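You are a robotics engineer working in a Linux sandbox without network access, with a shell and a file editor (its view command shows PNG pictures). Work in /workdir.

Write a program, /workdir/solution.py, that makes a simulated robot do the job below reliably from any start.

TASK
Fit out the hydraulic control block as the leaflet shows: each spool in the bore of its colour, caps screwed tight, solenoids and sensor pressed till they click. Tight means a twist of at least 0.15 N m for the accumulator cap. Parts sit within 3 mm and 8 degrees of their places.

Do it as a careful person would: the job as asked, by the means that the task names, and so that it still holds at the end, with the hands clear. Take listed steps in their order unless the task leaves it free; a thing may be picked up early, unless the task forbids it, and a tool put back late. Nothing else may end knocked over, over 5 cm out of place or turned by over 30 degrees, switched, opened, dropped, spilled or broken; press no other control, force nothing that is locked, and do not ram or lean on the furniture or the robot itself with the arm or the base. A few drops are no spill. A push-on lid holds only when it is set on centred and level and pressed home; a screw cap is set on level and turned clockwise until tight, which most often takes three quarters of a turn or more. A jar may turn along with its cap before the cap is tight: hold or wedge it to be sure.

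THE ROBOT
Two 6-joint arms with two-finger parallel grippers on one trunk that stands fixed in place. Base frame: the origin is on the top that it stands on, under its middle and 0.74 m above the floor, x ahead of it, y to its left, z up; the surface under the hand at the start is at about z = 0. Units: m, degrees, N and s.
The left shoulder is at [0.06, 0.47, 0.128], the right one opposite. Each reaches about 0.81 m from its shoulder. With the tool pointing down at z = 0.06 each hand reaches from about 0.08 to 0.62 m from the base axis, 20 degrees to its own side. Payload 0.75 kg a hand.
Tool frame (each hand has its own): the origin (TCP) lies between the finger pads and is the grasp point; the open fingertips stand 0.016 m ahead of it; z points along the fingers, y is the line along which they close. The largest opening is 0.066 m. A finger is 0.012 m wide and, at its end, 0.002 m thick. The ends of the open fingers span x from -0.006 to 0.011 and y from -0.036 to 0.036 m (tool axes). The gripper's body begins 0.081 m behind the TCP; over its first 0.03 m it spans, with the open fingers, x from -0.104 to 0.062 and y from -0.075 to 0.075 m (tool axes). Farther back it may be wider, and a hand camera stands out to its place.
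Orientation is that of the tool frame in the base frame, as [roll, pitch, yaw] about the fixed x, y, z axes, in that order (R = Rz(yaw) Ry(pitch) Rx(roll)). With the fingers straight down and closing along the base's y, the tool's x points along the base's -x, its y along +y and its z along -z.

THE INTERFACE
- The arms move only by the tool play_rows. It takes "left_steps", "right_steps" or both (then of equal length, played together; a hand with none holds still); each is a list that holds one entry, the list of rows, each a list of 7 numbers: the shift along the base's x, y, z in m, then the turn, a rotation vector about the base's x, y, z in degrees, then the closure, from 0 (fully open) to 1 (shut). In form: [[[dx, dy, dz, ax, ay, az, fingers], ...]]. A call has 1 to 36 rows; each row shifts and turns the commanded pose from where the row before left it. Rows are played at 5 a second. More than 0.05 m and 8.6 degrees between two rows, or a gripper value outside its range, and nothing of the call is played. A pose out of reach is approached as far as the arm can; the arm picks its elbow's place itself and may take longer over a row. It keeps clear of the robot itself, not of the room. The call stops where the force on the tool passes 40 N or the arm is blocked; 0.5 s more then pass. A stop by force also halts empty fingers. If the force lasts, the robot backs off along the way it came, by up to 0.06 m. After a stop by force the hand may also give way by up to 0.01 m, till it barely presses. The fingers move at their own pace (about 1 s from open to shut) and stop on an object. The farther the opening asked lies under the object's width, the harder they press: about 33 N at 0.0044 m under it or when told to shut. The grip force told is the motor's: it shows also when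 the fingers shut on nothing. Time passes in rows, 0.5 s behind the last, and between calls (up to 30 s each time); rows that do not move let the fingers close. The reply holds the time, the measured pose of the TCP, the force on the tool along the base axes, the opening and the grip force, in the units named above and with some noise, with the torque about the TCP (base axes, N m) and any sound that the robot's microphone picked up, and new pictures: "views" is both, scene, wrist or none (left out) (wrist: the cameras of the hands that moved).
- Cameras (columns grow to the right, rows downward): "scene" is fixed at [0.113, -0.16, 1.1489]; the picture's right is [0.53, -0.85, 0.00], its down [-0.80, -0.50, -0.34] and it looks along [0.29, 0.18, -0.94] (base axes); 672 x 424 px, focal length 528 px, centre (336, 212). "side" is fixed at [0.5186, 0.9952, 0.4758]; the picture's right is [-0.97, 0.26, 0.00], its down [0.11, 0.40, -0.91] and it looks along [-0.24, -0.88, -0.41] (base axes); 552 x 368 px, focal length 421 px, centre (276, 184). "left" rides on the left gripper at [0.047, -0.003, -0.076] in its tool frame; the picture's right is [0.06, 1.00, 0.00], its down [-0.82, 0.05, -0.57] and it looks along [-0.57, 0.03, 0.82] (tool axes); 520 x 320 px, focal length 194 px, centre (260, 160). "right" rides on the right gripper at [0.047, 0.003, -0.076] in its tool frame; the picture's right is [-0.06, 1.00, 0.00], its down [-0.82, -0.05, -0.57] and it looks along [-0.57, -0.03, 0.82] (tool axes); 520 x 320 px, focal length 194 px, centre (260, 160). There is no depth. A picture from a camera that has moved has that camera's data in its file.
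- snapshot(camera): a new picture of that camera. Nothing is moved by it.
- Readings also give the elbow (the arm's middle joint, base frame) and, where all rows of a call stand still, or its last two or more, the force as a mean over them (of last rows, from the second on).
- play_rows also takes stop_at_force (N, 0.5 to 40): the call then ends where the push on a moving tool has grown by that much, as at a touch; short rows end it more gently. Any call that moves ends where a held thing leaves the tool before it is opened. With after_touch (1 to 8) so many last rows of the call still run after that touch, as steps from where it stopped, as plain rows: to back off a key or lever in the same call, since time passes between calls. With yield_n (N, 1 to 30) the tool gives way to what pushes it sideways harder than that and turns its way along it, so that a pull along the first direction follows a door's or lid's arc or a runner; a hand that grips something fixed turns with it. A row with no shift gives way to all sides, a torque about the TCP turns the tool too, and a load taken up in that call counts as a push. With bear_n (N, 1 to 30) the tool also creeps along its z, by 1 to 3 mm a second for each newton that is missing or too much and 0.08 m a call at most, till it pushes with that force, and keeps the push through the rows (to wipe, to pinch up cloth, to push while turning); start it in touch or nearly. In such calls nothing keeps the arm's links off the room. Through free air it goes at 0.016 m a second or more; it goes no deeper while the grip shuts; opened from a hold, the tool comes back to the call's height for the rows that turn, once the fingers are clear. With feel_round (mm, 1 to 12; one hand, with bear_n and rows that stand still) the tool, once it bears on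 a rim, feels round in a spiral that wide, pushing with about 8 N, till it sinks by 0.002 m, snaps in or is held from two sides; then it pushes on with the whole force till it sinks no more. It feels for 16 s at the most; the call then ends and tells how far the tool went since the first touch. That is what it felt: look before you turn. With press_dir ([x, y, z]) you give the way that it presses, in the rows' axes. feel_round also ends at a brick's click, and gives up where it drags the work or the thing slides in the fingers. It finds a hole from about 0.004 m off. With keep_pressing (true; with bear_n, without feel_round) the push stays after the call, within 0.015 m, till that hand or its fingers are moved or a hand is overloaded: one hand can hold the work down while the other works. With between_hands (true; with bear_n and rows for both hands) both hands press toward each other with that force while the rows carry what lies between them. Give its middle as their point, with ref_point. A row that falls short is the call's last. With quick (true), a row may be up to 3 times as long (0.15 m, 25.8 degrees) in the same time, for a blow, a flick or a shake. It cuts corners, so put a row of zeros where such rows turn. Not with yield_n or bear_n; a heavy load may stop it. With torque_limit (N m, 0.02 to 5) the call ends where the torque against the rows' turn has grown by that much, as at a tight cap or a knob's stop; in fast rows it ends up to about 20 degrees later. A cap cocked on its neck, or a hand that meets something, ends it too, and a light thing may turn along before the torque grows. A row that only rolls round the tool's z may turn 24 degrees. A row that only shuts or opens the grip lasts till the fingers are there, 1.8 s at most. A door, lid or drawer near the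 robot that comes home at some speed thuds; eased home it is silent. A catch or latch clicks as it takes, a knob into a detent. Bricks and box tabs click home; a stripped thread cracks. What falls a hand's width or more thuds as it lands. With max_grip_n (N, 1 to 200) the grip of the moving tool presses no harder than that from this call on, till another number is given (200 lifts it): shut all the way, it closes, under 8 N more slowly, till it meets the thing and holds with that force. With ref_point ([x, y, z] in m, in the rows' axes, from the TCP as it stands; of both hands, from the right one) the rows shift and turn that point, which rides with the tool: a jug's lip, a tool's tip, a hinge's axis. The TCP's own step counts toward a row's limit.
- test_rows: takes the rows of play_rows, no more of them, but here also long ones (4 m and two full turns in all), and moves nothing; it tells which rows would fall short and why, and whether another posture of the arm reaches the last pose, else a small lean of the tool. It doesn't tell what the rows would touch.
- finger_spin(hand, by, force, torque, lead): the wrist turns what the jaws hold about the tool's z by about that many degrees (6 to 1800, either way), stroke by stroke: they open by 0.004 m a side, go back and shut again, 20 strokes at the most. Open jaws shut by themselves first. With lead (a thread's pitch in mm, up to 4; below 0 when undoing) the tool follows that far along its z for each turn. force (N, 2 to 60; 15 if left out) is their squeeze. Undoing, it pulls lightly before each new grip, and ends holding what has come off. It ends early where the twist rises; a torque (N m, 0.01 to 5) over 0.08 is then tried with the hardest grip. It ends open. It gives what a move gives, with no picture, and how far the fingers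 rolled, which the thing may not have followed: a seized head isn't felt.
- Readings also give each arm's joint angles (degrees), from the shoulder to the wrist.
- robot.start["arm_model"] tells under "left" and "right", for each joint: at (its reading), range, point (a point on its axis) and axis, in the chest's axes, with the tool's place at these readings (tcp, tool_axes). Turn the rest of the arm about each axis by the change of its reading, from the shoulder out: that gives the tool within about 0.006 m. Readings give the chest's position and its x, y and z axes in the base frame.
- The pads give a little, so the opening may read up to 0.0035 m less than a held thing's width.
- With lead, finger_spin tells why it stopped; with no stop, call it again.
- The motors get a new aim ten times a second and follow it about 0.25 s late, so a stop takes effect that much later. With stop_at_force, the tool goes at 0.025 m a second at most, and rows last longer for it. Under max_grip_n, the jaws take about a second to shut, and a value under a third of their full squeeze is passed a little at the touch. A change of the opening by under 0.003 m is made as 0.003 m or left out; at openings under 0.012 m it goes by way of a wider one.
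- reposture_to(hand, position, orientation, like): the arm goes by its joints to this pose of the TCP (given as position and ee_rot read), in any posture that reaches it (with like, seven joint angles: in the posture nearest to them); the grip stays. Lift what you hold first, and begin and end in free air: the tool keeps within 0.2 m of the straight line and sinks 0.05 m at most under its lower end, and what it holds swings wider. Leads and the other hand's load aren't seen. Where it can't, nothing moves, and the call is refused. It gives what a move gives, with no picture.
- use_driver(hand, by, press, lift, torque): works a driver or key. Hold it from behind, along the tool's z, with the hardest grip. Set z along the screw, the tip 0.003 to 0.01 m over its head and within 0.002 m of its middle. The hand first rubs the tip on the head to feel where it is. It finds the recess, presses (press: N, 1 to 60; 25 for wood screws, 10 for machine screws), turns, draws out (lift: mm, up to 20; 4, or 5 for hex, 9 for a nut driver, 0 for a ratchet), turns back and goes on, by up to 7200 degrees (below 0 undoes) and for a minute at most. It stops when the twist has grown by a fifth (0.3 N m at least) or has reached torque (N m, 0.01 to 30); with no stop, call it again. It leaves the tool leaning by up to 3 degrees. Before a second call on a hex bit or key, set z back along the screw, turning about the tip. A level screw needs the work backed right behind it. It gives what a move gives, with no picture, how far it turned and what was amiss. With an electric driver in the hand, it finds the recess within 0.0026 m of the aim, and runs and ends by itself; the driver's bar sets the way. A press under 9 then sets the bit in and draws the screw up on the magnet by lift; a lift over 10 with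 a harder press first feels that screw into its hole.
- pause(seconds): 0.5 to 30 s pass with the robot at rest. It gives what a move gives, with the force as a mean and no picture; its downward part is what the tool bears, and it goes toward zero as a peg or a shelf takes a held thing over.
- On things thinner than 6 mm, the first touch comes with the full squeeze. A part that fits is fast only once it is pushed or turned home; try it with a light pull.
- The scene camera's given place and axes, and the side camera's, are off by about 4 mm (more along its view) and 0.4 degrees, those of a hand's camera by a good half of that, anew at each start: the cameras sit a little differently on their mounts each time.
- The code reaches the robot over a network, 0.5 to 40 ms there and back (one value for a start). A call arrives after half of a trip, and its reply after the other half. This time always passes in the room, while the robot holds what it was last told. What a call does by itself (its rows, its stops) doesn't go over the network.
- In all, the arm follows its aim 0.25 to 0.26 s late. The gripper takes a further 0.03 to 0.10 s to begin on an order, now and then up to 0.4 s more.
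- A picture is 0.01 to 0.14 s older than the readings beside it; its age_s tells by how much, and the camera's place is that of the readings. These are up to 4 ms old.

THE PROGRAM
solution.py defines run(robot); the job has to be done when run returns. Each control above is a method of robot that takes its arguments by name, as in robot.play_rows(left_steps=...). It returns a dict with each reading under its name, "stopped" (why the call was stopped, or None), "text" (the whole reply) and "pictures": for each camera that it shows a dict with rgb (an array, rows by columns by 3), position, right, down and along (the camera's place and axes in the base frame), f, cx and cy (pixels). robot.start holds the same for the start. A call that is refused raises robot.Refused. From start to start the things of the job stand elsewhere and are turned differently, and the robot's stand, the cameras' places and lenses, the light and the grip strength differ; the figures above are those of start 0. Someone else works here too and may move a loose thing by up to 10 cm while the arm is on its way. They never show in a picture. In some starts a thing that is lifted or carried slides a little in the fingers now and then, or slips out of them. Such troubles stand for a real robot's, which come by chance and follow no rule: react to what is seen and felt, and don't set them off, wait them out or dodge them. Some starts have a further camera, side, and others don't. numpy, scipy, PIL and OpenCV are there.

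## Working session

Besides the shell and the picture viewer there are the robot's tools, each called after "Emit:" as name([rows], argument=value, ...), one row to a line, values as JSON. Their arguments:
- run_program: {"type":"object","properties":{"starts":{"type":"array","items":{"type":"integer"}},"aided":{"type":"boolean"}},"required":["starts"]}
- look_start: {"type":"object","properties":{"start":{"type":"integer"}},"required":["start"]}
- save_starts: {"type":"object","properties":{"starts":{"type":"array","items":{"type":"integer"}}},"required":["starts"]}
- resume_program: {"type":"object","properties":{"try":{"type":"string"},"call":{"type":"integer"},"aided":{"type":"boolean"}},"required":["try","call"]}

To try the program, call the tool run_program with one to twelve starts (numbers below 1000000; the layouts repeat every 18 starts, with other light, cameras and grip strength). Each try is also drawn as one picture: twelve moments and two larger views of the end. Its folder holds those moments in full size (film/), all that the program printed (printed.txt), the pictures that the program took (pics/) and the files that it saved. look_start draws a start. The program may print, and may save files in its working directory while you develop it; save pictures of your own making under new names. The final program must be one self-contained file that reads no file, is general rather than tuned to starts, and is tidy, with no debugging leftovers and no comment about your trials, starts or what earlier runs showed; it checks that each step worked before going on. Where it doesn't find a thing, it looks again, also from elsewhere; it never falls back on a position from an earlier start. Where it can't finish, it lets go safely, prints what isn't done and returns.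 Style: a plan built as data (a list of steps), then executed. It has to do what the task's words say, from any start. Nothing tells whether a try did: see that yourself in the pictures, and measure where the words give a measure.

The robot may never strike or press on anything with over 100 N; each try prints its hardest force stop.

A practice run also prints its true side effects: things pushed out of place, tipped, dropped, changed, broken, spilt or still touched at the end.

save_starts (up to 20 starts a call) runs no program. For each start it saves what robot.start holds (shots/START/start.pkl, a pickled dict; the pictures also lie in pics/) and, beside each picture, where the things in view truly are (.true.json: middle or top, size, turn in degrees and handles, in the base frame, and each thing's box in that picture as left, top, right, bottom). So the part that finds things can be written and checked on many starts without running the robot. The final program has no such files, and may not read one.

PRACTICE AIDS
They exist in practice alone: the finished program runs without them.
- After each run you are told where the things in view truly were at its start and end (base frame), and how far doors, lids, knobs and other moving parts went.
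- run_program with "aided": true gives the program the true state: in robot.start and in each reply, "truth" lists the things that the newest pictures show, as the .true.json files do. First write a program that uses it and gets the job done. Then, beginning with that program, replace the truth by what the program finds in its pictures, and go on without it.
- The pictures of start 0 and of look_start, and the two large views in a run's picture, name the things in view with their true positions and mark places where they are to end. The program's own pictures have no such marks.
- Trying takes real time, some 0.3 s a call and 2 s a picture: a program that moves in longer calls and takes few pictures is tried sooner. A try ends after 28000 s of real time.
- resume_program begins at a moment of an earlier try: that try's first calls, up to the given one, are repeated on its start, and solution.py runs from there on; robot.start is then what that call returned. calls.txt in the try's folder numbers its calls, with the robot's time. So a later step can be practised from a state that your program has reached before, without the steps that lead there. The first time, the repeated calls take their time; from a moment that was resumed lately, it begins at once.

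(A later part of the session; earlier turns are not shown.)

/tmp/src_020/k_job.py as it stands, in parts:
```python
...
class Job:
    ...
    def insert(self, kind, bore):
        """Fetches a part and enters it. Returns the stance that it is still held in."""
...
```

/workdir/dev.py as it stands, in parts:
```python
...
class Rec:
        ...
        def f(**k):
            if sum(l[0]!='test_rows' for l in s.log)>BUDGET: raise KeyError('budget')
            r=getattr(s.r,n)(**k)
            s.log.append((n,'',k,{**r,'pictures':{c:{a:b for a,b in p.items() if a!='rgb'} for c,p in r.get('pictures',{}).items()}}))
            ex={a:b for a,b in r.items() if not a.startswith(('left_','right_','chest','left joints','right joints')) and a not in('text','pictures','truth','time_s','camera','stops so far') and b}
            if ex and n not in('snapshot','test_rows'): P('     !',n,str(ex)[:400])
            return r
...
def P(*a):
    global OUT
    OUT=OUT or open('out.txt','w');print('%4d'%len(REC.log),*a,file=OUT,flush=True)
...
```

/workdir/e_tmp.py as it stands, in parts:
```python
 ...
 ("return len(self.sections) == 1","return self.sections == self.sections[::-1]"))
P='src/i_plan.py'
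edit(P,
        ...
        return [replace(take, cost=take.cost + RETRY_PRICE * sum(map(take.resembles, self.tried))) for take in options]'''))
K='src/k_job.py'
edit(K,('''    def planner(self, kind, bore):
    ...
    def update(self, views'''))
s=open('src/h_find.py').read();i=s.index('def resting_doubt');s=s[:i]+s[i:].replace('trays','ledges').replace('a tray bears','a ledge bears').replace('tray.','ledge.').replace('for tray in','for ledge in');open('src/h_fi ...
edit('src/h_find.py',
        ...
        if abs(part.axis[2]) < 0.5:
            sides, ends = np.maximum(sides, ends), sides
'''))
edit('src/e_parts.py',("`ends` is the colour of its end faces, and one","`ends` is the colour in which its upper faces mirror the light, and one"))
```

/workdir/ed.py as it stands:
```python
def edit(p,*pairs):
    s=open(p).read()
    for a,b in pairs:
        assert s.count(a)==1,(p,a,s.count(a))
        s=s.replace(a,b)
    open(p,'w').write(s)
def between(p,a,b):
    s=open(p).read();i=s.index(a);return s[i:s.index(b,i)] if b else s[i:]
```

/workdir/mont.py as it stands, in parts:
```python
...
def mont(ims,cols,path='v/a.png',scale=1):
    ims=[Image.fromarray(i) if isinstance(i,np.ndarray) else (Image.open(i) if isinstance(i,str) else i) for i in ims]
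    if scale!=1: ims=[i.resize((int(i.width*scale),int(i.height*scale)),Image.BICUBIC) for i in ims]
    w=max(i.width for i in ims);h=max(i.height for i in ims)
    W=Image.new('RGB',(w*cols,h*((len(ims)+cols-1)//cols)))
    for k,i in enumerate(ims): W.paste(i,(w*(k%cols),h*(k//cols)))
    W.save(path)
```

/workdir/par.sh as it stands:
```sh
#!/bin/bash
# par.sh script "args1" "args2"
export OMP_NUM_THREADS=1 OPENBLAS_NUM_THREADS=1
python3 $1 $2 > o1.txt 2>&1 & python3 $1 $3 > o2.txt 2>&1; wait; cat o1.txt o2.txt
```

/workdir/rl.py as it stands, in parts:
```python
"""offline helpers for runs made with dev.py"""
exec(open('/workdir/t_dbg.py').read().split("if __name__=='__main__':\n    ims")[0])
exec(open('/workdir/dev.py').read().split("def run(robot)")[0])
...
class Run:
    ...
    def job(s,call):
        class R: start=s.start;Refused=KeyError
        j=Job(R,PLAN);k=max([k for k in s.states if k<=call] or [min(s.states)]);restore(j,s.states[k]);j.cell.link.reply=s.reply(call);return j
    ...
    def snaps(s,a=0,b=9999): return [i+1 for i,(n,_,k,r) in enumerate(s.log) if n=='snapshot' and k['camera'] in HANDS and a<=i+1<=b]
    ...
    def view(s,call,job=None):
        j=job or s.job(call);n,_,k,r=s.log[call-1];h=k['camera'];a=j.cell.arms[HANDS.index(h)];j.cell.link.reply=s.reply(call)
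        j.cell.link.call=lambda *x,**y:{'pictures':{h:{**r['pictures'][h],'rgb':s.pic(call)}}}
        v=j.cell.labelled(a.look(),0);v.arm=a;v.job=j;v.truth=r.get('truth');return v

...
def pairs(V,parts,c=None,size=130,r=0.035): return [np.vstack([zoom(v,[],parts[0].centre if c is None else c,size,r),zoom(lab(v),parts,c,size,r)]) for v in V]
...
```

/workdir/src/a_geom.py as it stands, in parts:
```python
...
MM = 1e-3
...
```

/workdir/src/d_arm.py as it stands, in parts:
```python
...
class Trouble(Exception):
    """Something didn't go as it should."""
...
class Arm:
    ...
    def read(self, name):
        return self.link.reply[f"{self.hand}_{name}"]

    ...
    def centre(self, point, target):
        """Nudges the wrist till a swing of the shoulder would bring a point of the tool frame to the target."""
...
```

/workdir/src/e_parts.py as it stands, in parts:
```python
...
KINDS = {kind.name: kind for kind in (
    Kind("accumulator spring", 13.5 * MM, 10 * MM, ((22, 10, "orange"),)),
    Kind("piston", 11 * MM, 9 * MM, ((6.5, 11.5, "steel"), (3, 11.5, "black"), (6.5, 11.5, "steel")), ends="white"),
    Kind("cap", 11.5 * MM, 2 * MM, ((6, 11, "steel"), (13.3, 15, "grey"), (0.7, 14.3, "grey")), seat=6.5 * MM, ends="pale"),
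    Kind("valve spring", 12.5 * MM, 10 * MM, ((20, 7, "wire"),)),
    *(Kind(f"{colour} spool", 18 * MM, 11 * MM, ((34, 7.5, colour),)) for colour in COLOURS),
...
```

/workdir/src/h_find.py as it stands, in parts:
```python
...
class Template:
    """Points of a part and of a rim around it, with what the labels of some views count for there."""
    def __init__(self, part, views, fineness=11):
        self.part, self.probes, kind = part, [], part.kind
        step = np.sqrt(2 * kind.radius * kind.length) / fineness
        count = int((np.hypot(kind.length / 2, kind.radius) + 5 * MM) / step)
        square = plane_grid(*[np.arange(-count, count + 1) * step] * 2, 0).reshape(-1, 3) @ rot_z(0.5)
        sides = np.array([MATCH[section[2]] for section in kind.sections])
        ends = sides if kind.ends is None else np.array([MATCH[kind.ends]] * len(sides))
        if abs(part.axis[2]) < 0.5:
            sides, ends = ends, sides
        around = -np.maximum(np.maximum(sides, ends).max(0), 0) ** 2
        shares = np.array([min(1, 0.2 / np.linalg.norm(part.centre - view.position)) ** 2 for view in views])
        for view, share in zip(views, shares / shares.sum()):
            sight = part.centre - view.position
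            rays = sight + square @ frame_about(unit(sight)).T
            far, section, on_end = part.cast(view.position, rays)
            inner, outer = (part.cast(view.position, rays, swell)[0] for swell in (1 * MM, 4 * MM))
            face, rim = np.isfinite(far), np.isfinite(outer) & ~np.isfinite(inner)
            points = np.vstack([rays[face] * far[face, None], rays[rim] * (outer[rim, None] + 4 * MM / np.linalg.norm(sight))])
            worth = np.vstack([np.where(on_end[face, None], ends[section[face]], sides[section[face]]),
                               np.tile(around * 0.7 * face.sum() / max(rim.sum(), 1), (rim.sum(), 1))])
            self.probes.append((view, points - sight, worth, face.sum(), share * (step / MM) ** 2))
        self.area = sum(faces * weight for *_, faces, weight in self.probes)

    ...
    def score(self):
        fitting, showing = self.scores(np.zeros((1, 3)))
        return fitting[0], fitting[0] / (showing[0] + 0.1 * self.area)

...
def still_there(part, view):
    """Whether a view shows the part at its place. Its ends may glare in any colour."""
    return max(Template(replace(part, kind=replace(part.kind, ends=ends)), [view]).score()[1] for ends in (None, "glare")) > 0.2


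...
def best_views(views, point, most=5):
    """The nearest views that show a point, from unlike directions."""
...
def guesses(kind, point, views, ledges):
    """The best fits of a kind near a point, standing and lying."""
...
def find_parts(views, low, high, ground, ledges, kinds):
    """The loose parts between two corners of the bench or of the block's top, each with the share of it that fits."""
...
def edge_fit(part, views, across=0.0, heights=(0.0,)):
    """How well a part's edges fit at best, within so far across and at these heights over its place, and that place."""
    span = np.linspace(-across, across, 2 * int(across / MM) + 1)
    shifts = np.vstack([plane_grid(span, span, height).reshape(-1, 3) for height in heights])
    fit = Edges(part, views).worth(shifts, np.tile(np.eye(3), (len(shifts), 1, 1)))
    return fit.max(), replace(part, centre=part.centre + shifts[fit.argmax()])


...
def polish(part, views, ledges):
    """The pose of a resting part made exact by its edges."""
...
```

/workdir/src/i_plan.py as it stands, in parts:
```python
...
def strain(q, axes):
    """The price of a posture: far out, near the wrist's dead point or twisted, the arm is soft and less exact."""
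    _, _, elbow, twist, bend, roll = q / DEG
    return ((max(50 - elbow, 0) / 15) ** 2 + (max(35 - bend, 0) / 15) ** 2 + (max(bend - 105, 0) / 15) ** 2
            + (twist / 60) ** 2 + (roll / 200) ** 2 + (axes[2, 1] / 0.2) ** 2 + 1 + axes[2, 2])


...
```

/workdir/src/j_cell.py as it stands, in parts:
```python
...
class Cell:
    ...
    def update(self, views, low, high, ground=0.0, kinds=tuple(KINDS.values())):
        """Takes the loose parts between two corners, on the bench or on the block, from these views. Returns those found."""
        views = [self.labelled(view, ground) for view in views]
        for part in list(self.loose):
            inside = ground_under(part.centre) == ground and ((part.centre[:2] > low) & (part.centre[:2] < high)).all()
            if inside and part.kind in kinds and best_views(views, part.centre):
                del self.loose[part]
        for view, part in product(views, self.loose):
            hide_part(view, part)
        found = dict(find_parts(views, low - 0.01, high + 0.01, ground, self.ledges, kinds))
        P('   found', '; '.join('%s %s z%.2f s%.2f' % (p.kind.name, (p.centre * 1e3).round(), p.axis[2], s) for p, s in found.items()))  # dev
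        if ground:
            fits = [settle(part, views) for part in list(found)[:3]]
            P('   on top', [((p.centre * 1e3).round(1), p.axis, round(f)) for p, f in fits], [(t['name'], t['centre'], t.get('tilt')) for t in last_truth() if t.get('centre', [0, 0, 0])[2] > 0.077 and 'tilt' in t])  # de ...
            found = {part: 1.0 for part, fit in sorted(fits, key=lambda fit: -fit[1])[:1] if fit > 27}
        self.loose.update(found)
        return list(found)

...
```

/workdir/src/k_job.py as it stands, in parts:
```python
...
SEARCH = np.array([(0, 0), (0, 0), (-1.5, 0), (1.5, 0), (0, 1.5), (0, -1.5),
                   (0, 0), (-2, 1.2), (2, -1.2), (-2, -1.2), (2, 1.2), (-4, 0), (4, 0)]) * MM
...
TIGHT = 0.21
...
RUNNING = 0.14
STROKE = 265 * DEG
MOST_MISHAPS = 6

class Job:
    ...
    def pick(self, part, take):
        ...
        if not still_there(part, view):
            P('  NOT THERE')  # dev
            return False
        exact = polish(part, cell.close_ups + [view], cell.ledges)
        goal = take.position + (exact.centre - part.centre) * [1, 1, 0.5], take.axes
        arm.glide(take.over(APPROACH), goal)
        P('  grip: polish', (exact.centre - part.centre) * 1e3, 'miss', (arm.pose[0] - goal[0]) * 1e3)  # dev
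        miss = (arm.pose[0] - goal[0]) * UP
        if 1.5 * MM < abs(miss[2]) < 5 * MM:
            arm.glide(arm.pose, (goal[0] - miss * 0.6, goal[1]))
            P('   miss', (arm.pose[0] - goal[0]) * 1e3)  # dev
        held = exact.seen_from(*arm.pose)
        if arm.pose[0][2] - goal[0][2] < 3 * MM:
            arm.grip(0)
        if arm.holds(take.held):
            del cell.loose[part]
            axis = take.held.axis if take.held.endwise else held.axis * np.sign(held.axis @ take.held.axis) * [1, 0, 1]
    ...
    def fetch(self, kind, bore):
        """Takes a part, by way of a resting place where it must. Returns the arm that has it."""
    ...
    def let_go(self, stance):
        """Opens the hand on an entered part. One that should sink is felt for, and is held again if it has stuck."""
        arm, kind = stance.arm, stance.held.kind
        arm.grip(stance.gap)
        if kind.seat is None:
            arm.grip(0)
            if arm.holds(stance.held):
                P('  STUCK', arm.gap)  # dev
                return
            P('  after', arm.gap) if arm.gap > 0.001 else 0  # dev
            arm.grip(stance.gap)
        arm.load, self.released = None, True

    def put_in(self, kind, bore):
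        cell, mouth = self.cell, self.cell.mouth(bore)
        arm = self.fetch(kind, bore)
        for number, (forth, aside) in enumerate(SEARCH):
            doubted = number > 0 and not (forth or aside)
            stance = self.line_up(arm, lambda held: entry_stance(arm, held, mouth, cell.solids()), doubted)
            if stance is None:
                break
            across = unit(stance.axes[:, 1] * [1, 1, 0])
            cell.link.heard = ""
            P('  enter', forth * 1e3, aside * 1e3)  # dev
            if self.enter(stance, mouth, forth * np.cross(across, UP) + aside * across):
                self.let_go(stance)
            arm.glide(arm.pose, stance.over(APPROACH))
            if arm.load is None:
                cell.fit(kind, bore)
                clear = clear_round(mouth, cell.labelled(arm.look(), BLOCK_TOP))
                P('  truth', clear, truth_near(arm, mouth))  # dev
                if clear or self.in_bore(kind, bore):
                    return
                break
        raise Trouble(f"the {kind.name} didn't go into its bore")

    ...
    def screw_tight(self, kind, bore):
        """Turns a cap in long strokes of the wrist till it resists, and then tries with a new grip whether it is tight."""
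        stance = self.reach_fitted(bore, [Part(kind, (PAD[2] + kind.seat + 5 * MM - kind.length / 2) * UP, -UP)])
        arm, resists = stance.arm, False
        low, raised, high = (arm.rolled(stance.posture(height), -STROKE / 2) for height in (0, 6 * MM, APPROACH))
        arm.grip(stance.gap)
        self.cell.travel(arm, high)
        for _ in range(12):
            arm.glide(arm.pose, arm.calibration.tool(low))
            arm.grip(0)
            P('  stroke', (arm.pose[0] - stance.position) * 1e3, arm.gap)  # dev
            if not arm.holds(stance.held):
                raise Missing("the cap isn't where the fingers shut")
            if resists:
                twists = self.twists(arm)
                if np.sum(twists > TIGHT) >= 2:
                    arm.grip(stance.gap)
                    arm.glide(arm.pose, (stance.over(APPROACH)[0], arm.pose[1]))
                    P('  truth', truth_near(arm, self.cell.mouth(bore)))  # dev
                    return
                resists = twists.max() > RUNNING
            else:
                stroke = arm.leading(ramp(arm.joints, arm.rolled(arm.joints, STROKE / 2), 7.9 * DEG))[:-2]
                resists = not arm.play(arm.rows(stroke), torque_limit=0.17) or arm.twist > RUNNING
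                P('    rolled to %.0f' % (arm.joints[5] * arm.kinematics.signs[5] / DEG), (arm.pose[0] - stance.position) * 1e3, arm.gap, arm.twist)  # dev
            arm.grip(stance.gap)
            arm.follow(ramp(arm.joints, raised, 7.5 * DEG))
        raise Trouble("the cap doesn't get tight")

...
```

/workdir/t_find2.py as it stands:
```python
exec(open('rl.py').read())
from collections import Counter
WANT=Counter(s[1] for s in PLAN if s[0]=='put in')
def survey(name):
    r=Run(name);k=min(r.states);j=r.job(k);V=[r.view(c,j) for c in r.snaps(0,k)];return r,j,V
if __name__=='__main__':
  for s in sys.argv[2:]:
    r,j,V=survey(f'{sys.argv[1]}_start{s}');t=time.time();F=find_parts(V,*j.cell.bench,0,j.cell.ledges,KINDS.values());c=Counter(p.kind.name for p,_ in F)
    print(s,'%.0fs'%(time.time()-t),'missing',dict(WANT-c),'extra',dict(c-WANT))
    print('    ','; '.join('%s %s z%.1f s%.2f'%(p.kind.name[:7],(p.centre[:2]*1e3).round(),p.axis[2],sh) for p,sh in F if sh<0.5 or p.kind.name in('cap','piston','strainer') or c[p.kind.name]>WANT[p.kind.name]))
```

```bash
cd /workdir && ls runs/025_start19 | head -20; for s in 18 19 20 21 22 24 26 30 32 35; do echo "== $s"; grep -E "rolled to|twist |screw tight" runs/025_start$s/out.txt | sed -E 's/\[[^]]*\] 0\.0[0-9]+ / /' | cut -c1-110 | awk '{printf "%s | ", $0} END {print ""}' | sed -E 's/ +/ /g' | cut -c1-900; done
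```

```text
calls.txt
film
film.png
log.pkl
out.txt
pics
printed.txt
solution.py
states.pkl
== 18
 298 == ('screw tight', 'cap', 'left accumulator') t505 real765 | 302 rolled to 132 0.012606098893432848 | 308 rolled to 132 0.0298155550022335 | 314 rolled to 132 0.026107804167222113 | 320 rolled to 132 0.039180460057719795 | 326 rolled to -58 0.3067617413096064 | 333 twist [0.21 0.26] | 382 == ('screw tight', 'cap', 'right accumulator') t720 real1000 | 386 rolled to 132 0.042994557585618404 | 392 rolled to 132 0.05728254540127078 | 398 rolled to 132 0.06773790449493208 | 404 rolled to 132 0.07623706863309661 | 410 rolled to 132 0.13651915488812785 | 416 rolled to -120 0.17050342398550825 | 423 twist [0.24 0.29] | 
== 19
 282 == ('screw tight', 'cap', 'left accumulator') t505 real732 | 286 rolled to 132 0.051509135822821815 | 292 rolled to 132 0.033186722572404466 | 298 rolled to 132 0.09253020569912077 | 304 rolled to 132 0.05745856621626272 | 310 rolled to -57 0.2980040610852678 | 319 twist [0.17 0.19 0.3 0.32] | 342 == ('screw tight', 'cap', 'right accumulator') t671 real909 | 346 rolled to 132 0.004415472160659965 | 352 rolled to 132 0.09383153618406391 | 358 rolled to 132 0.051465824105487515 | 364 rolled to 132 0.08357479002101685 | 370 rolled to -115 0.26058580374596946 | 377 twist [0.24 0.24] | 
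== 20
 268 == ('screw tight', 'cap', 'left accumulator') t512 real735 | 274 rolled to 132 0.07149317529349723 | 280 rolled to 132 0.017397682225308197 | 286 rolled to 132 0.03946029924301828 | 292 rolled to 132 0.09840134831549426 | 298 rolled to -56 0.27879601282381233 | 305 twist [0.28 0.31] | 438 == ('screw tight', 'cap', 'right accumulator') t756 real1013 | 442 rolled to 132 0.02237170186773972 | 448 rolled to 132 0.021780157057057426 | 454 rolled to 132 0.04137971255765673 | 460 rolled to 132 0.022425850944167096 | 466 rolled to -57 0.27803938313272286 | 473 twist [0.33 0.26] | 
== 21
 313 == ('screw tight', 'cap', 'left accumulator') t526 real774 | 317 rolled to 132 0.03956878401155516 | 323 rolled to 132 0.009900287388598496 | 329 rolled to 132 0.05928209466640461 | 335 rolled to 132 0.12070247459011642 | 341 rolled to -120 0.2384433602097538 | 348 twist [0.33 0.23] | 375 == ('screw tight', 'cap', 'right accumulator') t686 real944 | 379 rolled to 132 0.03270014820041727 | 385 rolled to 132 0.019246335376041507 | 391 rolled to 132 0.01988191741800609 | 397 rolled to 132 0.08860509193396551 | 403 rolled to -93 0.20166026869304537 | 411 twist [0.19 0.27 0.22] | 
== 22
 260 == ('screw tight', 'cap', 'left accumulator') t545 real786 | 264 rolled to 132 0.017792550956133055 | 270 rolled to 132 0.07671404794686074 | 276 rolled to 132 0.0732857600698359 | 282 rolled to 132 0.01930107897511938 | 288 rolled to 132 0.0516918258362581 | 294 rolled to -53 0.26357438181559667 | 301 twist [0.29 0.31] | 326 == ('screw tight', 'cap', 'right accumulator') t743 real994 | 330 rolled to 132 0.059348345642027775 | 336 rolled to 132 0.0402270123289826 | 342 rolled to 132 0.09085408605729393 | 348 rolled to 132 0.12104803715997102 | 354 rolled to -115 0.27845096694163796 | 361 twist [0.33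 0.36] | 
== 24
 263 == ('screw tight', 'cap', 'left accumulator') t517 real742 | 268 rolled to 132 0.02181404110494363 | 274 rolled to 132 0.05431378851061441 | 280 rolled to 132 0.033882135071970854 | 286 rolled to 132 0.06974212352435159 | 292 rolled to -116 0.21925379467391165 | 299 twist [0.24 0.31] | 354 == ('screw tight', 'cap', 'right accumulator') t690 real926 | 358 rolled to 132 0.06920783861274404 | 364 rolled to 132 0.016849811806546194 | 370 rolled to 132 0.03628102093209985 | 376 rolled to 132 0.09160152209035057 | 382 rolled to -117 0.248479389042564 | 389 twist [0.29 0.24] | 
== 26
 279 == ('screw tight', 'cap', 'left accumulator') t586 real802 | 284 rolled to 132 0.058788069193119775 | 290 rolled to 132 0.0808636451321008 | 296 rolled to 132 0.06853470892898511 | 302 rolled to 132 0.15321775230924753 | 315 twist [0.13 0.11 0.17 0.21 0.17 0.09 0.18 0.24] | 321 twist [0.26 0.26] | 364 == ('screw tight', 'cap', 'right accumulator') t809 real1033 | 368 rolled to 132 0.09687157178663747 | 374 rolled to 132 0.044179087722963514 | 380 rolled to 132 0.09315863706387595 | 386 rolled to 132 0.05529245181986685 | 392 rolled to -62 0.2580681132892128 | 399 twist [0.3 0.29] | 
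== 30
 280 == ('screw tight', 'cap', 'left accumulator') t592 real832 | 286 rolled to 132 0.0646677130366794 | 292 rolled to 132 0.041834338432272675 | 298 rolled to 132 0.039463151639857294 | 304 rolled to 132 0.08018426388223722 | 310 rolled to -53 0.2216534965442696 | 319 twist [0.15 0.1 0.22 0.28] | 343 == ('screw tight', 'cap', 'right accumulator') t770 real1022 | 347 rolled to 132 0.1153362928838275 | 353 rolled to 132 0.06336979495230458 | 359 rolled to 132 0.06829592402685523 | 365 rolled to 132 0.1040994930434252 | 371 rolled to -58 0.2086428572250921 | 378 twist [0.26 0.34] | 
== 32
 297 == ('screw tight', 'cap', 'left accumulator') t622 real882 | 303 rolled to 132 0.06997457775263319 | 309 rolled to 132 0.03604376656997778 | 315 rolled to 132 0.04026549741339346 | 321 rolled to 132 0.05753701049969251 | 327 rolled to -60 0.204357740694326 | 338 twist [0.25 0.17 0.06 0.12 0.13 0.23] | 393 == ('screw tight', 'cap', 'right accumulator') t804 real1086 | 397 rolled to 132 0.044628869159039505 | 403 rolled to 132 0.009220766352582765 | 409 rolled to 132 0.035989368638903195 | 415 rolled to 132 0.10463179884915176 | 421 rolled to -114 0.26446354364684366 | 428 twist [0.3 0.26] | 
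== 35
 259 == ('screw tight', 'cap', 'left accumulator') t536 real726 | 263 rolled to 132 0.06664112347445311 | 269 rolled to 132 0.05051219339497894 | 275 rolled to 132 0.036980834896915275 | 281 rolled to 132 0.08786964441898497 | 287 rolled to -62 0.23581164656126205 | 294 twist [0.27 0.29] | 316 == ('screw tight', 'cap', 'right accumulator') t699 real902 | 320 rolled to 132 0.06543887986049284 | 326 rolled to 132 0.04197119126994835 | 332 rolled to 132 0.09420564928758111 | 338 rolled to 132 0.08967245181594079 | 344 rolled to -118 0.252007429803528 | 351 twist [0.3 0.31] | 
```

```bash
cd /workdir && cat > /tmp/e1.py <<'EOF'
import sys;sys.path.insert(0,'/workdir')
from ed import *
edit('src/k_job.py',
("MOST_MISHAPS = 6","MOST_MISHAPS = 8"),
("torque_limit=0.17) or arm.twist > RUNNING","torque_limit=0.17) or arm.twist > TIGHT"),
('''        """Opens the hand on an entered part. One that should sink is felt for, and is held again if it has stuck."""
''','''        """Opens the hand on an entered part. One that should sink is felt for, and stays held if it has stuck."""
'''),
('''                P('  STUCK', arm.gap)  # dev
                return
''','''                raise Trouble(f"the {kind.name} has stuck in the mouth of its bore")
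'''),
('''    def put_in(self, kind, bore):
        cell, mouth = self.cell, self.cell.mouth(bore)
        arm = self.fetch(kind, bore)
        for number, (forth, aside) in enumerate(SEARCH):
''','''    def put_in(self, kind, bore):
        """Takes a part and feels for its bore. A squat one gets few tries, as they turn it over in the fingers."""
        cell, mouth = self.cell, self.cell.mouth(bore)
        arm = self.fetch(kind, bore)
        for number, (forth, aside) in enumerate(SEARCH if kind.length > 2 * kind.radius else SEARCH[:2]):
'''),
("if 1.5 * MM < abs(miss[2]) < 5 * MM:","if 1.5 * MM < abs(miss[2]) < 6 * MM:"),
)
edit('src/i_plan.py',("(max(50 - elbow, 0) / 15) ** 2","(max(60 - elbow, 0) / 18) ** 2"))
EOF
python3 /tmp/e1.py && python3 build.py && python3 lint.py; cat lint.py; cat t_a.py; cat t_b.py
```

```text
unused global _
2183 lines, longest 138
"""undefined and unused names in the final build"""
import ast,glob,builtins,symtable,re
src=''.join(open(f).read() for f in sorted(glob.glob('src/*.py')))
src=''.join(l for l in src.splitlines(True) if not l.rstrip().endswith('# dev'))
top=symtable.symtable(src,'s','exec');defined={s.get_name() for s in top.get_symbols() if s.is_assigned() or s.is_imported()}
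def walk(t):
    for s in t.get_symbols():
        n=s.get_name()
        if s.is_global() and s.is_referenced() and n not in defined and not hasattr(builtins,n): print('undefined',n,'in',t.get_name())
        if t.get_type()=='function' and s.is_local() and not s.is_referenced() and False and not any(n in [x.get_name() for x in c.get_symbols()] for c in t.get_children()): print('unused local',n,'in',t.get_name())
    for c in t.get_children(): walk(c)
walk(top)
tree=ast.parse(src);attrs={n.attr for n in ast.walk(tree) if isinstance(n,ast.Attribute) and isinstance(n.ctx,ast.Load)};names={n.id for n in ast.walk(tree) if isinstance(n,ast.Name) and isinstance(n.ctx,ast.Load)}
for n in sorted(defined-names-{'run'}): print('unused global',n)
own=set()
for c in ast.walk(tree):
    if isinstance(c,ast.ClassDef):
        for f in c.body:
            n=f.name if isinstance(f,ast.FunctionDef) else f.target.id if isinstance(f,ast.AnnAssign) else f.targets[0].id if isinstance(f,ast.Assign) else None
            own.add(n)
            if n and not n.startswith('__') and n not in attrs: print('unused member',c.name,n)
stored={n.attr for n in ast.walk(tree) if isinstance(n,ast.Attribute) and isinstance(n.ctx,ast.Store)}
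for n in stored-attrs: print('attr never read',n)
for n in ast.walk(tree):
    if isinstance(n,ast.Attribute) and isinstance(n.ctx,ast.Load) and n.attr not in own|stored:
        b=n.value;b=b.id if isinstance(b,ast.Name) else b.attr if isinstance(b,ast.Attribute) else None
        if b in('self','cell','arm','stance','take','part','kind','view','held','planner','move','job','link','calibration','kinematics'): print('unknown attr',b,n.attr,n.lineno)
print(len(src.splitlines()),'lines, longest',max(map(len,src.splitlines())))
exec(open('rl.py').read())
r=Run(sys.argv[1]);c=np.array(eval(sys.argv[2]))*MM;name=sys.argv[3];ims=[]
for a,b in eval(sys.argv[4]):
  for k in r.snaps(a,b):
    v=r.view(k);print(k,[(t['name'],t.get('centre'),t.get('tilt')) for t in v.truth or [] if name in t['name']]);ims+=pairs([v],[],c,size=180,r=float(sys.argv[5]) if len(sys.argv)>5 else 0.04)
mont(ims,7)
exec(open('rl.py').read())
r=Run(sys.argv[1]);ims=[]
for k in eval(sys.argv[2]):
    v=r.view(k);ims.append(zoom(v,[],v.arm.place(np.array([0,0,0.018])),220,0.035))
mont(ims,6)
```

```bash
cd /workdir && time ./par.sh t_find2.py "025 18 19 20 21 22 23" "025 24 25 26 30 32 35"
```

```text
18 50s missing {} extra {'valve spring': 6}
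     cap [513.  16.] z1.0 s0.72; cap [ 521. -221.] z1.0 s0.64; piston [138. 285.] z1.0 s0.69; piston [250. 510.] z1.0 s0.68; straine [ 469. -400.] z1.0 s0.64; valve s [430. 516.] z1.0 s0.84; valve s [269. 143.] z1.0 s0.84; valve s [190. 186.] z1.0 s0.83; valve s [617. 271.] z1.0 s0.82; valve s [ 432. -207.] z0.8 s0.41; valve s [292. 220.] z-0.1 s0.37; valve s [ 434. -266.] z-0.3 s0.32; valve s [ 315. -205.] z0.8 s0.32; valve s [ 450. -347.] z0.9 s0.28; valve s [575. -84.] z0.0 s0.26
19 36s missing {} extra {'cap': 1, 'strainer': 1}
     cap [ 508. -121.] z1.0 s0.76; cap [ 282. -104.] z1.0 s0.70; straine [ 520. -255.] z1.0 s0.69; piston [147. 269.] z1.0 s0.70; cap [ 61. 346.] z1.0 s0.59; piston [348. 139.] z1.0 s0.66; straine [  4. 602.] z0.0 s0.32
20 34s missing {} extra {'cap': 1, 'strainer': 1}
     cap [ 122. -343.] z1.0 s0.85; cap [ 460. -280.] z1.0 s0.68; piston [147. -15.] z1.0 s0.69; piston [345.  99.] z1.0 s0.69; solenoi [ 355. -471.] z0.0 s0.48; straine [ 413. -206.] z1.0 s0.57; cap [ 568. -497.] z-0.0 s0.61; straine [537. 306.] z-0.0 s0.36
21 39s missing {} extra {}
     cap [206. -27.] z1.0 s0.71; cap [226.  57.] z1.0 s0.68; straine [507. 190.] z1.0 s0.73; piston [256. 435.] z1.0 s0.75; piston [193. 167.] z1.0 s0.72; solenoi [ 362. -323.] z-0.0 s0.44
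22 41s missing {} extra {'cap': 1, 'strainer': 1, 'piston': 1}
     cap [447.  17.] z1.0 s0.81; cap [ 373. -187.] z1.0 s0.73; straine [ 180. -176.] z1.0 s0.68; piston [211.  28.] z1.0 s0.70; piston [386. 428.] z1.0 s0.70; cap [ 563. -485.] z-1.0 s0.55; piston [ 571. -518.] z0.0 s0.47; straine [518. -82.] z1.0 s0.42
23 39s missing {} extra {'strainer': 1, 'valve spring': 2}
     cap [115. -27.] z1.0 s0.68; cap [ 503. -285.] z1.0 s0.68; straine [ 443. -235.] z1.0 s0.69; piston [177.  18.] z1.0 s0.69; solenoi [ 162. -218.] z-0.3 s0.50; piston [447. 143.] z1.0 s0.66; valve s [154.  70.] z1.0 s0.88; valve s [ 83. 173.] z1.0 s0.86; solenoi [ 264. -373.] z0.2 s0.45; valve s [ 45. 301.] z1.0 s0.85; valve s [459. 294.] z1.0 s0.75; valve s [492.  90.] z0.0 s0.29; valve s [498.  58.] z-0.0 s0.37; straine [497.  16.] z0.0 s0.26
24 41s missing {} extra {'valve spring': 1}
     cap [ 155. -319.] z1.0 s0.64; cap [ 242. -155.] z1.0 s0.63; straine [ 556. -317.] z1.0 s0.69; piston [224. 173.] z1.0 s0.74; valve s [503. 336.] z1.0 s0.85; valve s [468. 413.] z1.0 s0.87; valve s [228. -30.] z1.0 s0.85; valve s [298. 429.] z1.0 s0.81; piston [571.   6.] z1.0 s0.48; valve s [607. -50.] z-0.0 s0.30
25 39s missing {} extra {'piston': 1, 'valve spring': 2}
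     cap [333. 163.] z1.0 s0.73; cap [366.  89.] z1.0 s0.68; piston [ 51. 222.] z1.0 s0.69; straine [77. 11.] z1.0 s0.65; valve s [262. 609.] z1.0 s0.86; valve s [354. 500.] z1.0 s0.84; solenoi [ 229. -306.] z-0.0 s0.46; piston [273. 284.] z1.0 s0.65; valve s [ 95. 306.] z1.0 s0.82; valve s [125. 233.] z1.0 s0.81; valve s [ 281. -218.] z0.0 s0.29; valve s [ 297. -247.] z0.0 s0.26; piston [425. 155.] z0.0 s0.25
26 30s missing {} extra {'cap': 1}
     cap [ 518. -186.] z1.0 s0.75; cap [ 245. -226.] z1.0 s0.66; straine [214.  69.] z1.0 s0.69; piston [266. -29.] z1.0 s0.76; solenoi [ 260. -413.] z-0.0 s0.49; piston [482.  16.] z1.0 s0.65; cap [ 53. 356.] z-0.0 s0.74
30 34s missing {} extra {'cap': 1, 'strainer': 1}
     cap [  97. -222.] z1.0 s0.77; cap [ 479. -425.] z1.0 s0.76; straine [454. -68.] z1.0 s0.73; piston [125.  90.] z1.0 s0.68; piston [479. 301.] z1.0 s0.65; cap [ 563. -490.] z-0.0 s0.62; straine [ 528. -239.] z-0.0 s0.30
32 53s missing {} extra {'valve spring': 13}
     cap [ 385. -495.] z1.0 s0.67; cap [ 133. -299.] z1.0 s0.62; straine [ 443. -152.] z1.0 s0.63; piston [80. 76.] z1.0 s0.69; piston [465.  -1.] z1.0 s0.66; valve s [192. -36.] z1.0 s0.87; valve s [507. 227.] z1.0 s0.84; valve s [358. 402.] z1.0 s0.79; valve s [176. 348.] z0.0 s0.71; valve s [238. 346.] z1.0 s0.52; valve s [398. 347.] z1.0 s0.34; valve s [321. 204.] z-0.0 s0.34; valve s [ 381. -248.] z0.3 s0.33; valve s [319. 264.] z1.0 s0.32; valve s [318. 146.] z-0.3 s0.31; valve s [259. 265.] z1.0 s0.29; valve s [238. 127.] z1.0 s0.27; valve s [261. 146.] z-0.6 s0.28; valve s [ 260. -306.] z1.0 s0.27; valve s [321. 323.] z0.0 s0.26; valve s [ 381. -302.] z0.7 s0.27; valve s [384. 320.] z0.0 s0.25
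35 43s missing {} extra {'strainer': 1}
     cap [170. -38.] z1.0 s0.77; cap [ 160. -124.] z1.0 s0.77; straine [ 224. -183.] z1.0 s0.69; piston [177. 277.] z1.0 s0.75; piston [559. 230.] z1.0 s0.58; straine [603. 199.] z-0.0 s0.32
real	4m28.566s
user	8m42.280s
sys	0m2.610s
```

```bash
cd /workdir && for s in 19 20 24 26 32; do grep -m1 "found" runs/025_start$s/out.txt | tr ';' '\n' | grep -E "cap|piston|valve" | tr '\n' ';' | cut -c1-700; echo; done
```

```text
 124    found cap [ 508. -121.    9.] z1.00 s0.76; cap [ 282. -104.    9.] z1.00 s0.70; piston [147. 269.   8.] z1.00 s0.72; cap [ 61. 346.  10.] z1.00 s0.59; piston [348. 139.   8.] z1.00 s0.68; valve spring [532. 106.  10.] z1.00 s0.82; valve spring [602. 335.  10.] z1.00 s0.82; valve spring [264. 133.  11.] z1.00 s0.85; valve spring [207. 261.  11.] z1.00 s0.85;

 125    found cap [ 122. -343.    9.] z1.00 s0.85; cap [ 460. -280.    9.] z1.00 s0.68; piston [147. -15.   8.] z1.00 s0.71; piston [345.  99.   8.] z1.00 s0.71; valve spring [433. 277.  11.] z1.00 s0.86; valve spring [211. -37.  10.] z1.00 s0.85; valve spring [474. 113.  10.] z1.00 s0.82; valve spring [ 77. 236.  11.] z1.00 s0.74; cap [ 568. -497.   15.] z-0.01 s0.63;

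 piston [224. 173.   9.] z1.00 s0.76; cap [ 155. -319.   10.] z1.00 s0.64; cap [ 242. -155.   10.] z1.00 s0.63; valve spring [503. 336.  10.] z1.00 s0.85; valve spring [468. 413.  10.] z1.00 s0.87; valve spring [228. -30.  11.] z1.00 s0.85; valve spring [298. 429.  11.] z1.00 s0.81; piston [571.   6.   9.] z1.00 s0.51; valve spring [607. -50.   6.] z-0.00 s0.30;

 124    found cap [ 518. -186.    9.] z1.00 s0.75; cap [ 245. -226.    9.] z1.00 s0.66; piston [266. -29.   8.] z1.00 s0.77; piston [483.  16.   8.] z1.00 s0.67; valve spring [118.  79.  10.] z1.00 s0.80; valve spring [356. 344.  10.] z1.00 s0.82; valve spring [422. 336.  10.] z1.00 s0.82; valve spring [531. -23.  10.] z1.00 s0.73; cap [ 53. 356.  15.] z-0.04 s0.74;

 cap [ 385. -495.   10.] z1.00 s0.67; cap [ 133. -299.   10.] z1.00 s0.62; piston [80. 76.  8.] z1.00 s0.71; piston [465.  -1.   8.] z1.00 s0.69; valve spring [192. -36.  10.] z1.00 s0.87; valve spring [507. 227.  11.] z1.00 s0.84; valve spring [358. 402.  11.] z1.00 s0.79; valve spring [176. 348.   7.] z0.00 s0.71; valve spring [238. 346.  11.] z0.96 s0.52; valve spring [398. 347.  10.] z1.00 s0.34; valve spring [321. 204.   8.] z-0.03 s0.34; valve spring [ 382. -305.   11.] z1.00 s0.33; valve spring [ 381. -248.   13.] z0.35 s0.33; valve spring [319. 264.  10.] z1.00 s0.32; valve spring [318. 146.  12.] z-0.32 s0.31; valve spring [259. 265.  12.] z0.96 s0.29; valve spring [319. 323.  11.] 
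```

```bash
cd /workdir && sed -n '/piston., .left acc/,/TROUBLE no piston/p' runs/025_start25/out.txt | cut -c1-230 | grep -v "down " | head -60
```

```text
 172 == ('put in', 'piston', 'left accumulator') t331 real524
 172   plan ('left', 'piston', array([273., 284.,   8.]), -10.0, np.float64(0.7), None)
 177    found piston [273. 285.   7.] z1.00 s0.55
 177   plan ('left', 'piston', array([273., 285.,   7.]), -10.0, np.float64(0.7), None)
 182   grip: polish [-0.28  0.15 -0.7 ] miss [-0.07 -0.75  0.31]
 187   held [ 0.88 -0.   19.35] -11.0 -> [ 0.44  0.   19.13] -13.1 true [ 1.4   3.96 15.14] tilt 26 (mine 2)
 187   enter 0.0 0.0
 194   STUCK 0.0215
 195   doubted
 197   held [ 0.88 -0.   19.35] -11.0 -> [-2.97  0.27 16.55] -11.3 true [-3.36 -1.28 15.46] tilt 34 (mine 10)
 199   held [-2.97  0.27 16.55] -11.3 -> [-3.53  0.   16.25] -14.0 true [-0.72  4.2  16.06] tilt 43 (mine 3)
 199   enter 0.0 0.0
 206   STUCK 0.0215
 209   held [-2.97  0.27 16.55] -11.3 -> [ 0.64  0.43 16.95] -11.9 true [-1.85  3.62 14.65] tilt 63 (mine 1)
 209   doubted
 211   held [-2.97  0.27 16.55] -11.3 -> [-12.52   0.16  13.58] -11.9 true [-4.72 -0.92 14.39] tilt 54 (mine 10)
 213   held [-12.52   0.16  13.58] -11.9 -> [-12.35  -0.18  13.7 ] -12.5 true [-1.52  4.52 14.13] tilt 64 (mine 1)
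 213   enter -1.5 0.0
 221   held [-12.52   0.16  13.58] -11.9 -> [-11.67   0.    13.19] -11.6 true [-1.39  3.85 10.59] tilt 86 (mine 0)
 221   enter 1.5 0.0
 229   held [-12.52   0.16  13.58] -11.9 -> [-12.36  -0.12  13.21] -11.3 true [-0.85  3.46 10.6 ] tilt 90 (mine 1)
 229   enter 0.0 1.5
 240   held [-12.52   0.16  13.58] -11.9 -> [-12.81  -0.5   13.38] -11.6 true [-0.88  4.06 10.08] tilt 90 (mine 0)
 240   enter 0.0 -1.5
 248   doubted
 250   held [-12.52   0.16  13.58] -11.9 -> [-12.52   0.16  13.58] -11.9 true [-4.22 -1.18 11.48] tilt 81 (mine 10)
 252   held [-12.52   0.16  13.58] -11.9 -> [-11.9    0.    13.03] -11.6 true [-0.65  3.55 12.36] tilt 91 (mine 0)
 252   enter 0.0 0.0
 260   held [-12.52   0.16  13.58] -11.9 -> [-12.14   0.    12.88] -11.6 true [-0.79  3.78 11.93] tilt 92 (mine 0)
 260   enter -2.0 1.2
 269   held [-12.52   0.16  13.58] -11.9 -> [-12.41  -0.12  13.41] -11.6 true [-0.94  4.25 10.98] tilt 91 (mine 0)
 269   enter 2.0 -1.2
 280   held [-12.52   0.16  13.58] -11.9 -> [-11.31   0.16  13.91] -11.6 true [-0.45  4.12 11.69] tilt 93 (mine 0)
 280   enter -2.0 -1.2
 289   held [-12.52   0.16  13.58] -11.9 -> [-11.14   0.16  14.03] -11.6 true [-0.47  3.65 11.01] tilt 92 (mine 0)
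 289   enter 2.0 1.2
 300   held [-12.52   0.16  13.58] -11.9 -> [-11.56   0.    13.27] -11.6 true [-0.61  4.3  10.65] tilt 94 (mine 0)
 300   enter -4.0 0.0
 307   held [-12.52   0.16  13.58] -11.9 -> [-12.25   0.04  12.8 ] -11.9 true [ 0.08  3.82 10.09] tilt 90 (mine 0)
 307   enter 4.0 0.0
 312 TROUBLE the piston didn't go into its bore
 316   held [-12.52   0.16  13.58] -11.9 -> [-12.42   0.16  13.17] -11.3 true [-2.64  1.51  8.46] tilt 92 (mine 1)
 319 == ('put in', 'piston', 'left accumulator') t636 real908
 319   plan ('left', 'piston', array([360., 340.,   8.]), -10.0, np.float64(0.3), None)
 324    found piston [349. 346.  11.] z-0.02 s0.39
 324   plan ('left', 'piston', array([349., 346.,  11.]), -60.0, np.float64(19.0), None)
 327   NOT THERE
 327   plan ('left', 'piston', array([ 51., 222.,   9.]), -30.0, np.float64(2.8), None)
 333    found piston [ 51. 222.   8.] z1.00 s0.56
 333   plan ('left', 'piston', array([ 51., 222.,   8.]), -30.0, np.float64(2.8), None)
 338   grip: polish [ 0.34  0.35 -0.52] miss [ 0.82  0.65 -0.06]
 342   held [ 0.61  0.   18.25] -27.4 -> [-0.34 -0.16 20.45] -27.4 true [-1.26  3.72 16.16] tilt 2 (mine 0)
 342   enter 0.0 0.0
 352   truth True [('accumulator piston', [5.3, 0.1, -16.0], 0), ('accumulator spring', [3.3, 1.1, -35.0], 0)]
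 352 == ('put in', 'piston', 'right accumulator') t725 real1007
 352   plan ('left', 'piston', array([349., 346.,  11.]), -60.0, np.float64(19.4), None)
 357    found valve spring [351. 350.  10.] z1.00 s0.41
 367    found green spool [309. 458.  17.] z1.00 s0.87; red spool [370. 276.  18.] z1.00 s0.84; gold spool [336. 278.  17.] z1.00 s0.83; blue spool [324. 239.  17.] z1.00 s0.84; valve spring [347. 342.  11.] z1.00 s0.33; strainer 
 367   plan None
 424    found solenoid [ 390. -237.   14.] z0.00 s0.58; blue spool [324. 239.  17.] z1.00 s0.89; cap [365.  89.   9.] z1.00 s0.70; solenoid [ 360. -108.   13.] z-0.00 s0.57; cap [333. 163.   9.] z1.00 s0.68; sensor [ 358. -322.   
```

```bash
cd /workdir && cat > t_ly.py <<'EOF'
exec(open('rl.py').read())
r=Run('025_start25');ims=[]
def fmt(F): return '; '.join('%s %s z%.2f s%.2f'%(p.kind.name,(p.centre*1e3).round(),p.axis[2],s) for p,s in F)
for (a,b),c,rr in (((319,324),(360,340),.035),((352,357),(349,346),.035),((357,367),(349,346),.13),((172,177),(273,284),.035)):
    j=r.job(a);V=[r.view(k,j) for k in r.snaps(a,b)];c=np.array(c)*MM
    F=find_parts(V,c-rr-.01,c+rr+.01,0,j.cell.ledges,KINDS.values());print(a,fmt(F))
    p=min(F,key=lambda f:np.linalg.norm(f[0].centre[:2]-c))[0]
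    if a==319: print('still',still_there(p,r.view(327,j)),[Template(replace(p,kind=replace(p.kind,ends=e)),[r.view(327,j)]).score() for e in (None,'glare')]);V.append(r.view(327,j))
    if a==172:
        V.append(r.view(181,j));q=polish(p,V,j.cell.ledges);print('polish',q.centre*1e3,q.axis,np.degrees(np.arccos(q.axis[2])));p=q
    ims+=pairs(V[:3],[p],size=170,r=0.03)
mont(ims,6)
EOF
python3 t_ly.py
```

```text
319 valve spring [351. 350.  10.] z1.00 s0.42
still False [(np.float64(0.29194442412861676), np.float64(0.0008495737210092023)), (np.float64(11.440856729976352), np.float64(0.0332934984205661))]
352 valve spring [348. 343.  10.] z1.00 s0.41
357 green spool [309. 458.  18.] z1.00 s0.87; red spool [370. 276.  18.] z1.00 s0.83; gold spool [336. 278.  17.] z1.00 s0.83; blue spool [324. 239.  18.] z1.00 s0.83; valve spring [350. 345.  10.] z0.04 s0.35
172 piston [273. 285.   7.] z1.00 s0.56
polish [273.18 283.78   8.51] [-0.02 -0.02  1.  ] 1.3297788936452943
```

View /workdir/v/a.png

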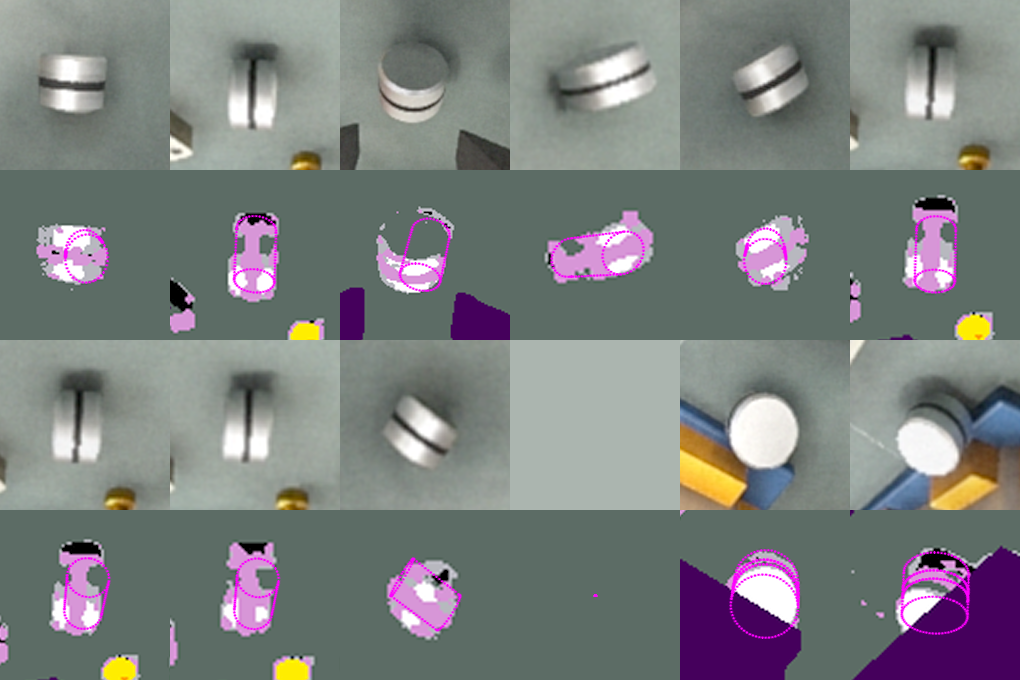

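```bash
cd /workdir && cat > /tmp/e1.py <<'EOF'
import sys;sys.path.insert(0,'/workdir')
from ed import *
edit('src/h_find.py',("            sides, ends = ends, sides\n","            sides, ends = np.maximum(sides, ends), sides\n"))
EOF
python3 /tmp/e1.py; cat > t_ly2.py <<'EOF'
exec(open('rl.py').read())
def compete(V,c,j):
    c=np.r_[c,0.01];V=best_views(V,c);o=[]
    for k in KINDS.values():
        if k.name in('piston','valve spring','strainer','cap'):
            for p in guesses(k,c,V,j.cell.ledges):
                f,s=Template(p,V).score();q=polish(p,V,j.cell.ledges);o.append((f*s,'%s z%.1f f%.0f s%.2f e%.0f'%(k.name[:5],p.axis[2],f,s,edge_fit(q,V)[0])))
    return ' | '.join('%.0f %s'%x for x in sorted(o)[::-1][:5])
if __name__=='__main__':
    r=Run('025_start25')
    for (a,b),c in (((319,324),(349,346)),((352,357),(349,346)),((357,367),(349,346)),((367,424),(349,346)),((327,333),(51,222))):
        j=r.job(a);print(a,compete([r.view(k,j) for k in r.snaps(a,b)],np.array(c)*MM,j))
EOF
python3 t_ly2.py; grep -h "valve spring" runs/02[245]_*/out.txt | grep plan | awk '{print}' | grep -vE "1[01]\.\]" | head
```

```text
319 121 pisto z-0.0 f230 s0.53 e47 | 51 valve z0.0 f129 s0.40 e28 | 47 valve z1.0 f114 s0.42 e25 | 25 strai z-1.0 f123 s0.20 e28
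352 93 pisto z-0.0 f208 s0.45 e50 | 54 valve z-0.0 f133 s0.41 e30 | 51 valve z1.0 f123 s0.42 e27 | 22 strai z-1.0 f119 s0.18 e22
357 59 pisto z0.0 f178 s0.33 e28 | 39 valve z0.0 f113 s0.34 e22 | 31 valve z1.0 f100 s0.31 e24
367 140 pisto z-0.0 f273 s0.51 e41 | 88 valve z0.0 f173 s0.51 e26 | 85 valve z1.0 f160 s0.53 e30 | 37 strai z-1.0 f157 s0.24 e19
327 165 pisto z1.0 f310 s0.53 e50 | 127 pisto z0.0 f270 s0.47 e19 | 26 valve z-0.0 f95 s0.28 e29 | 12 strai z-0.0 f94 s0.12 e17
 506   plan ('left', 'valve spring', array([617., 271.,   8.]), -30.0, np.float64(3.8), None)
 492   plan ('left', 'valve spring', array([332., 462.,  14.]), -10.0, np.float64(1.0), None)
 497   plan ('left', 'valve spring', array([331., 462.,  13.]), -10.0, np.float64(1.9), None)
 512   plan ('left', 'valve spring', array([432.,  87.,   8.]), -20.0, np.float64(4.1), None)
 530   plan ('left', 'valve spring', array([82., 18.,  9.]), 38.0, np.float64(6.9), array([ 0.18, -0.2 ,  0.01]))
 535   plan ('right', 'valve spring', array([81., 18.,  9.]), 45.0, np.float64(6.1), None)
 389   plan ('left', 'valve spring', array([122., 194.,   9.]), -20.0, np.float64(0.2), None)
 362   plan ('left', 'valve spring', array([473., 233.,   9.]), -10.0, np.float64(0.8), None)
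 399   plan ('left', 'valve spring', array([228., -30.,   9.]), -10.0, np.float64(0.8), None)
 529   plan ('right', 'valve spring', array([80., 19.,  9.]), 45.0, np.float64(6.1), None)
```

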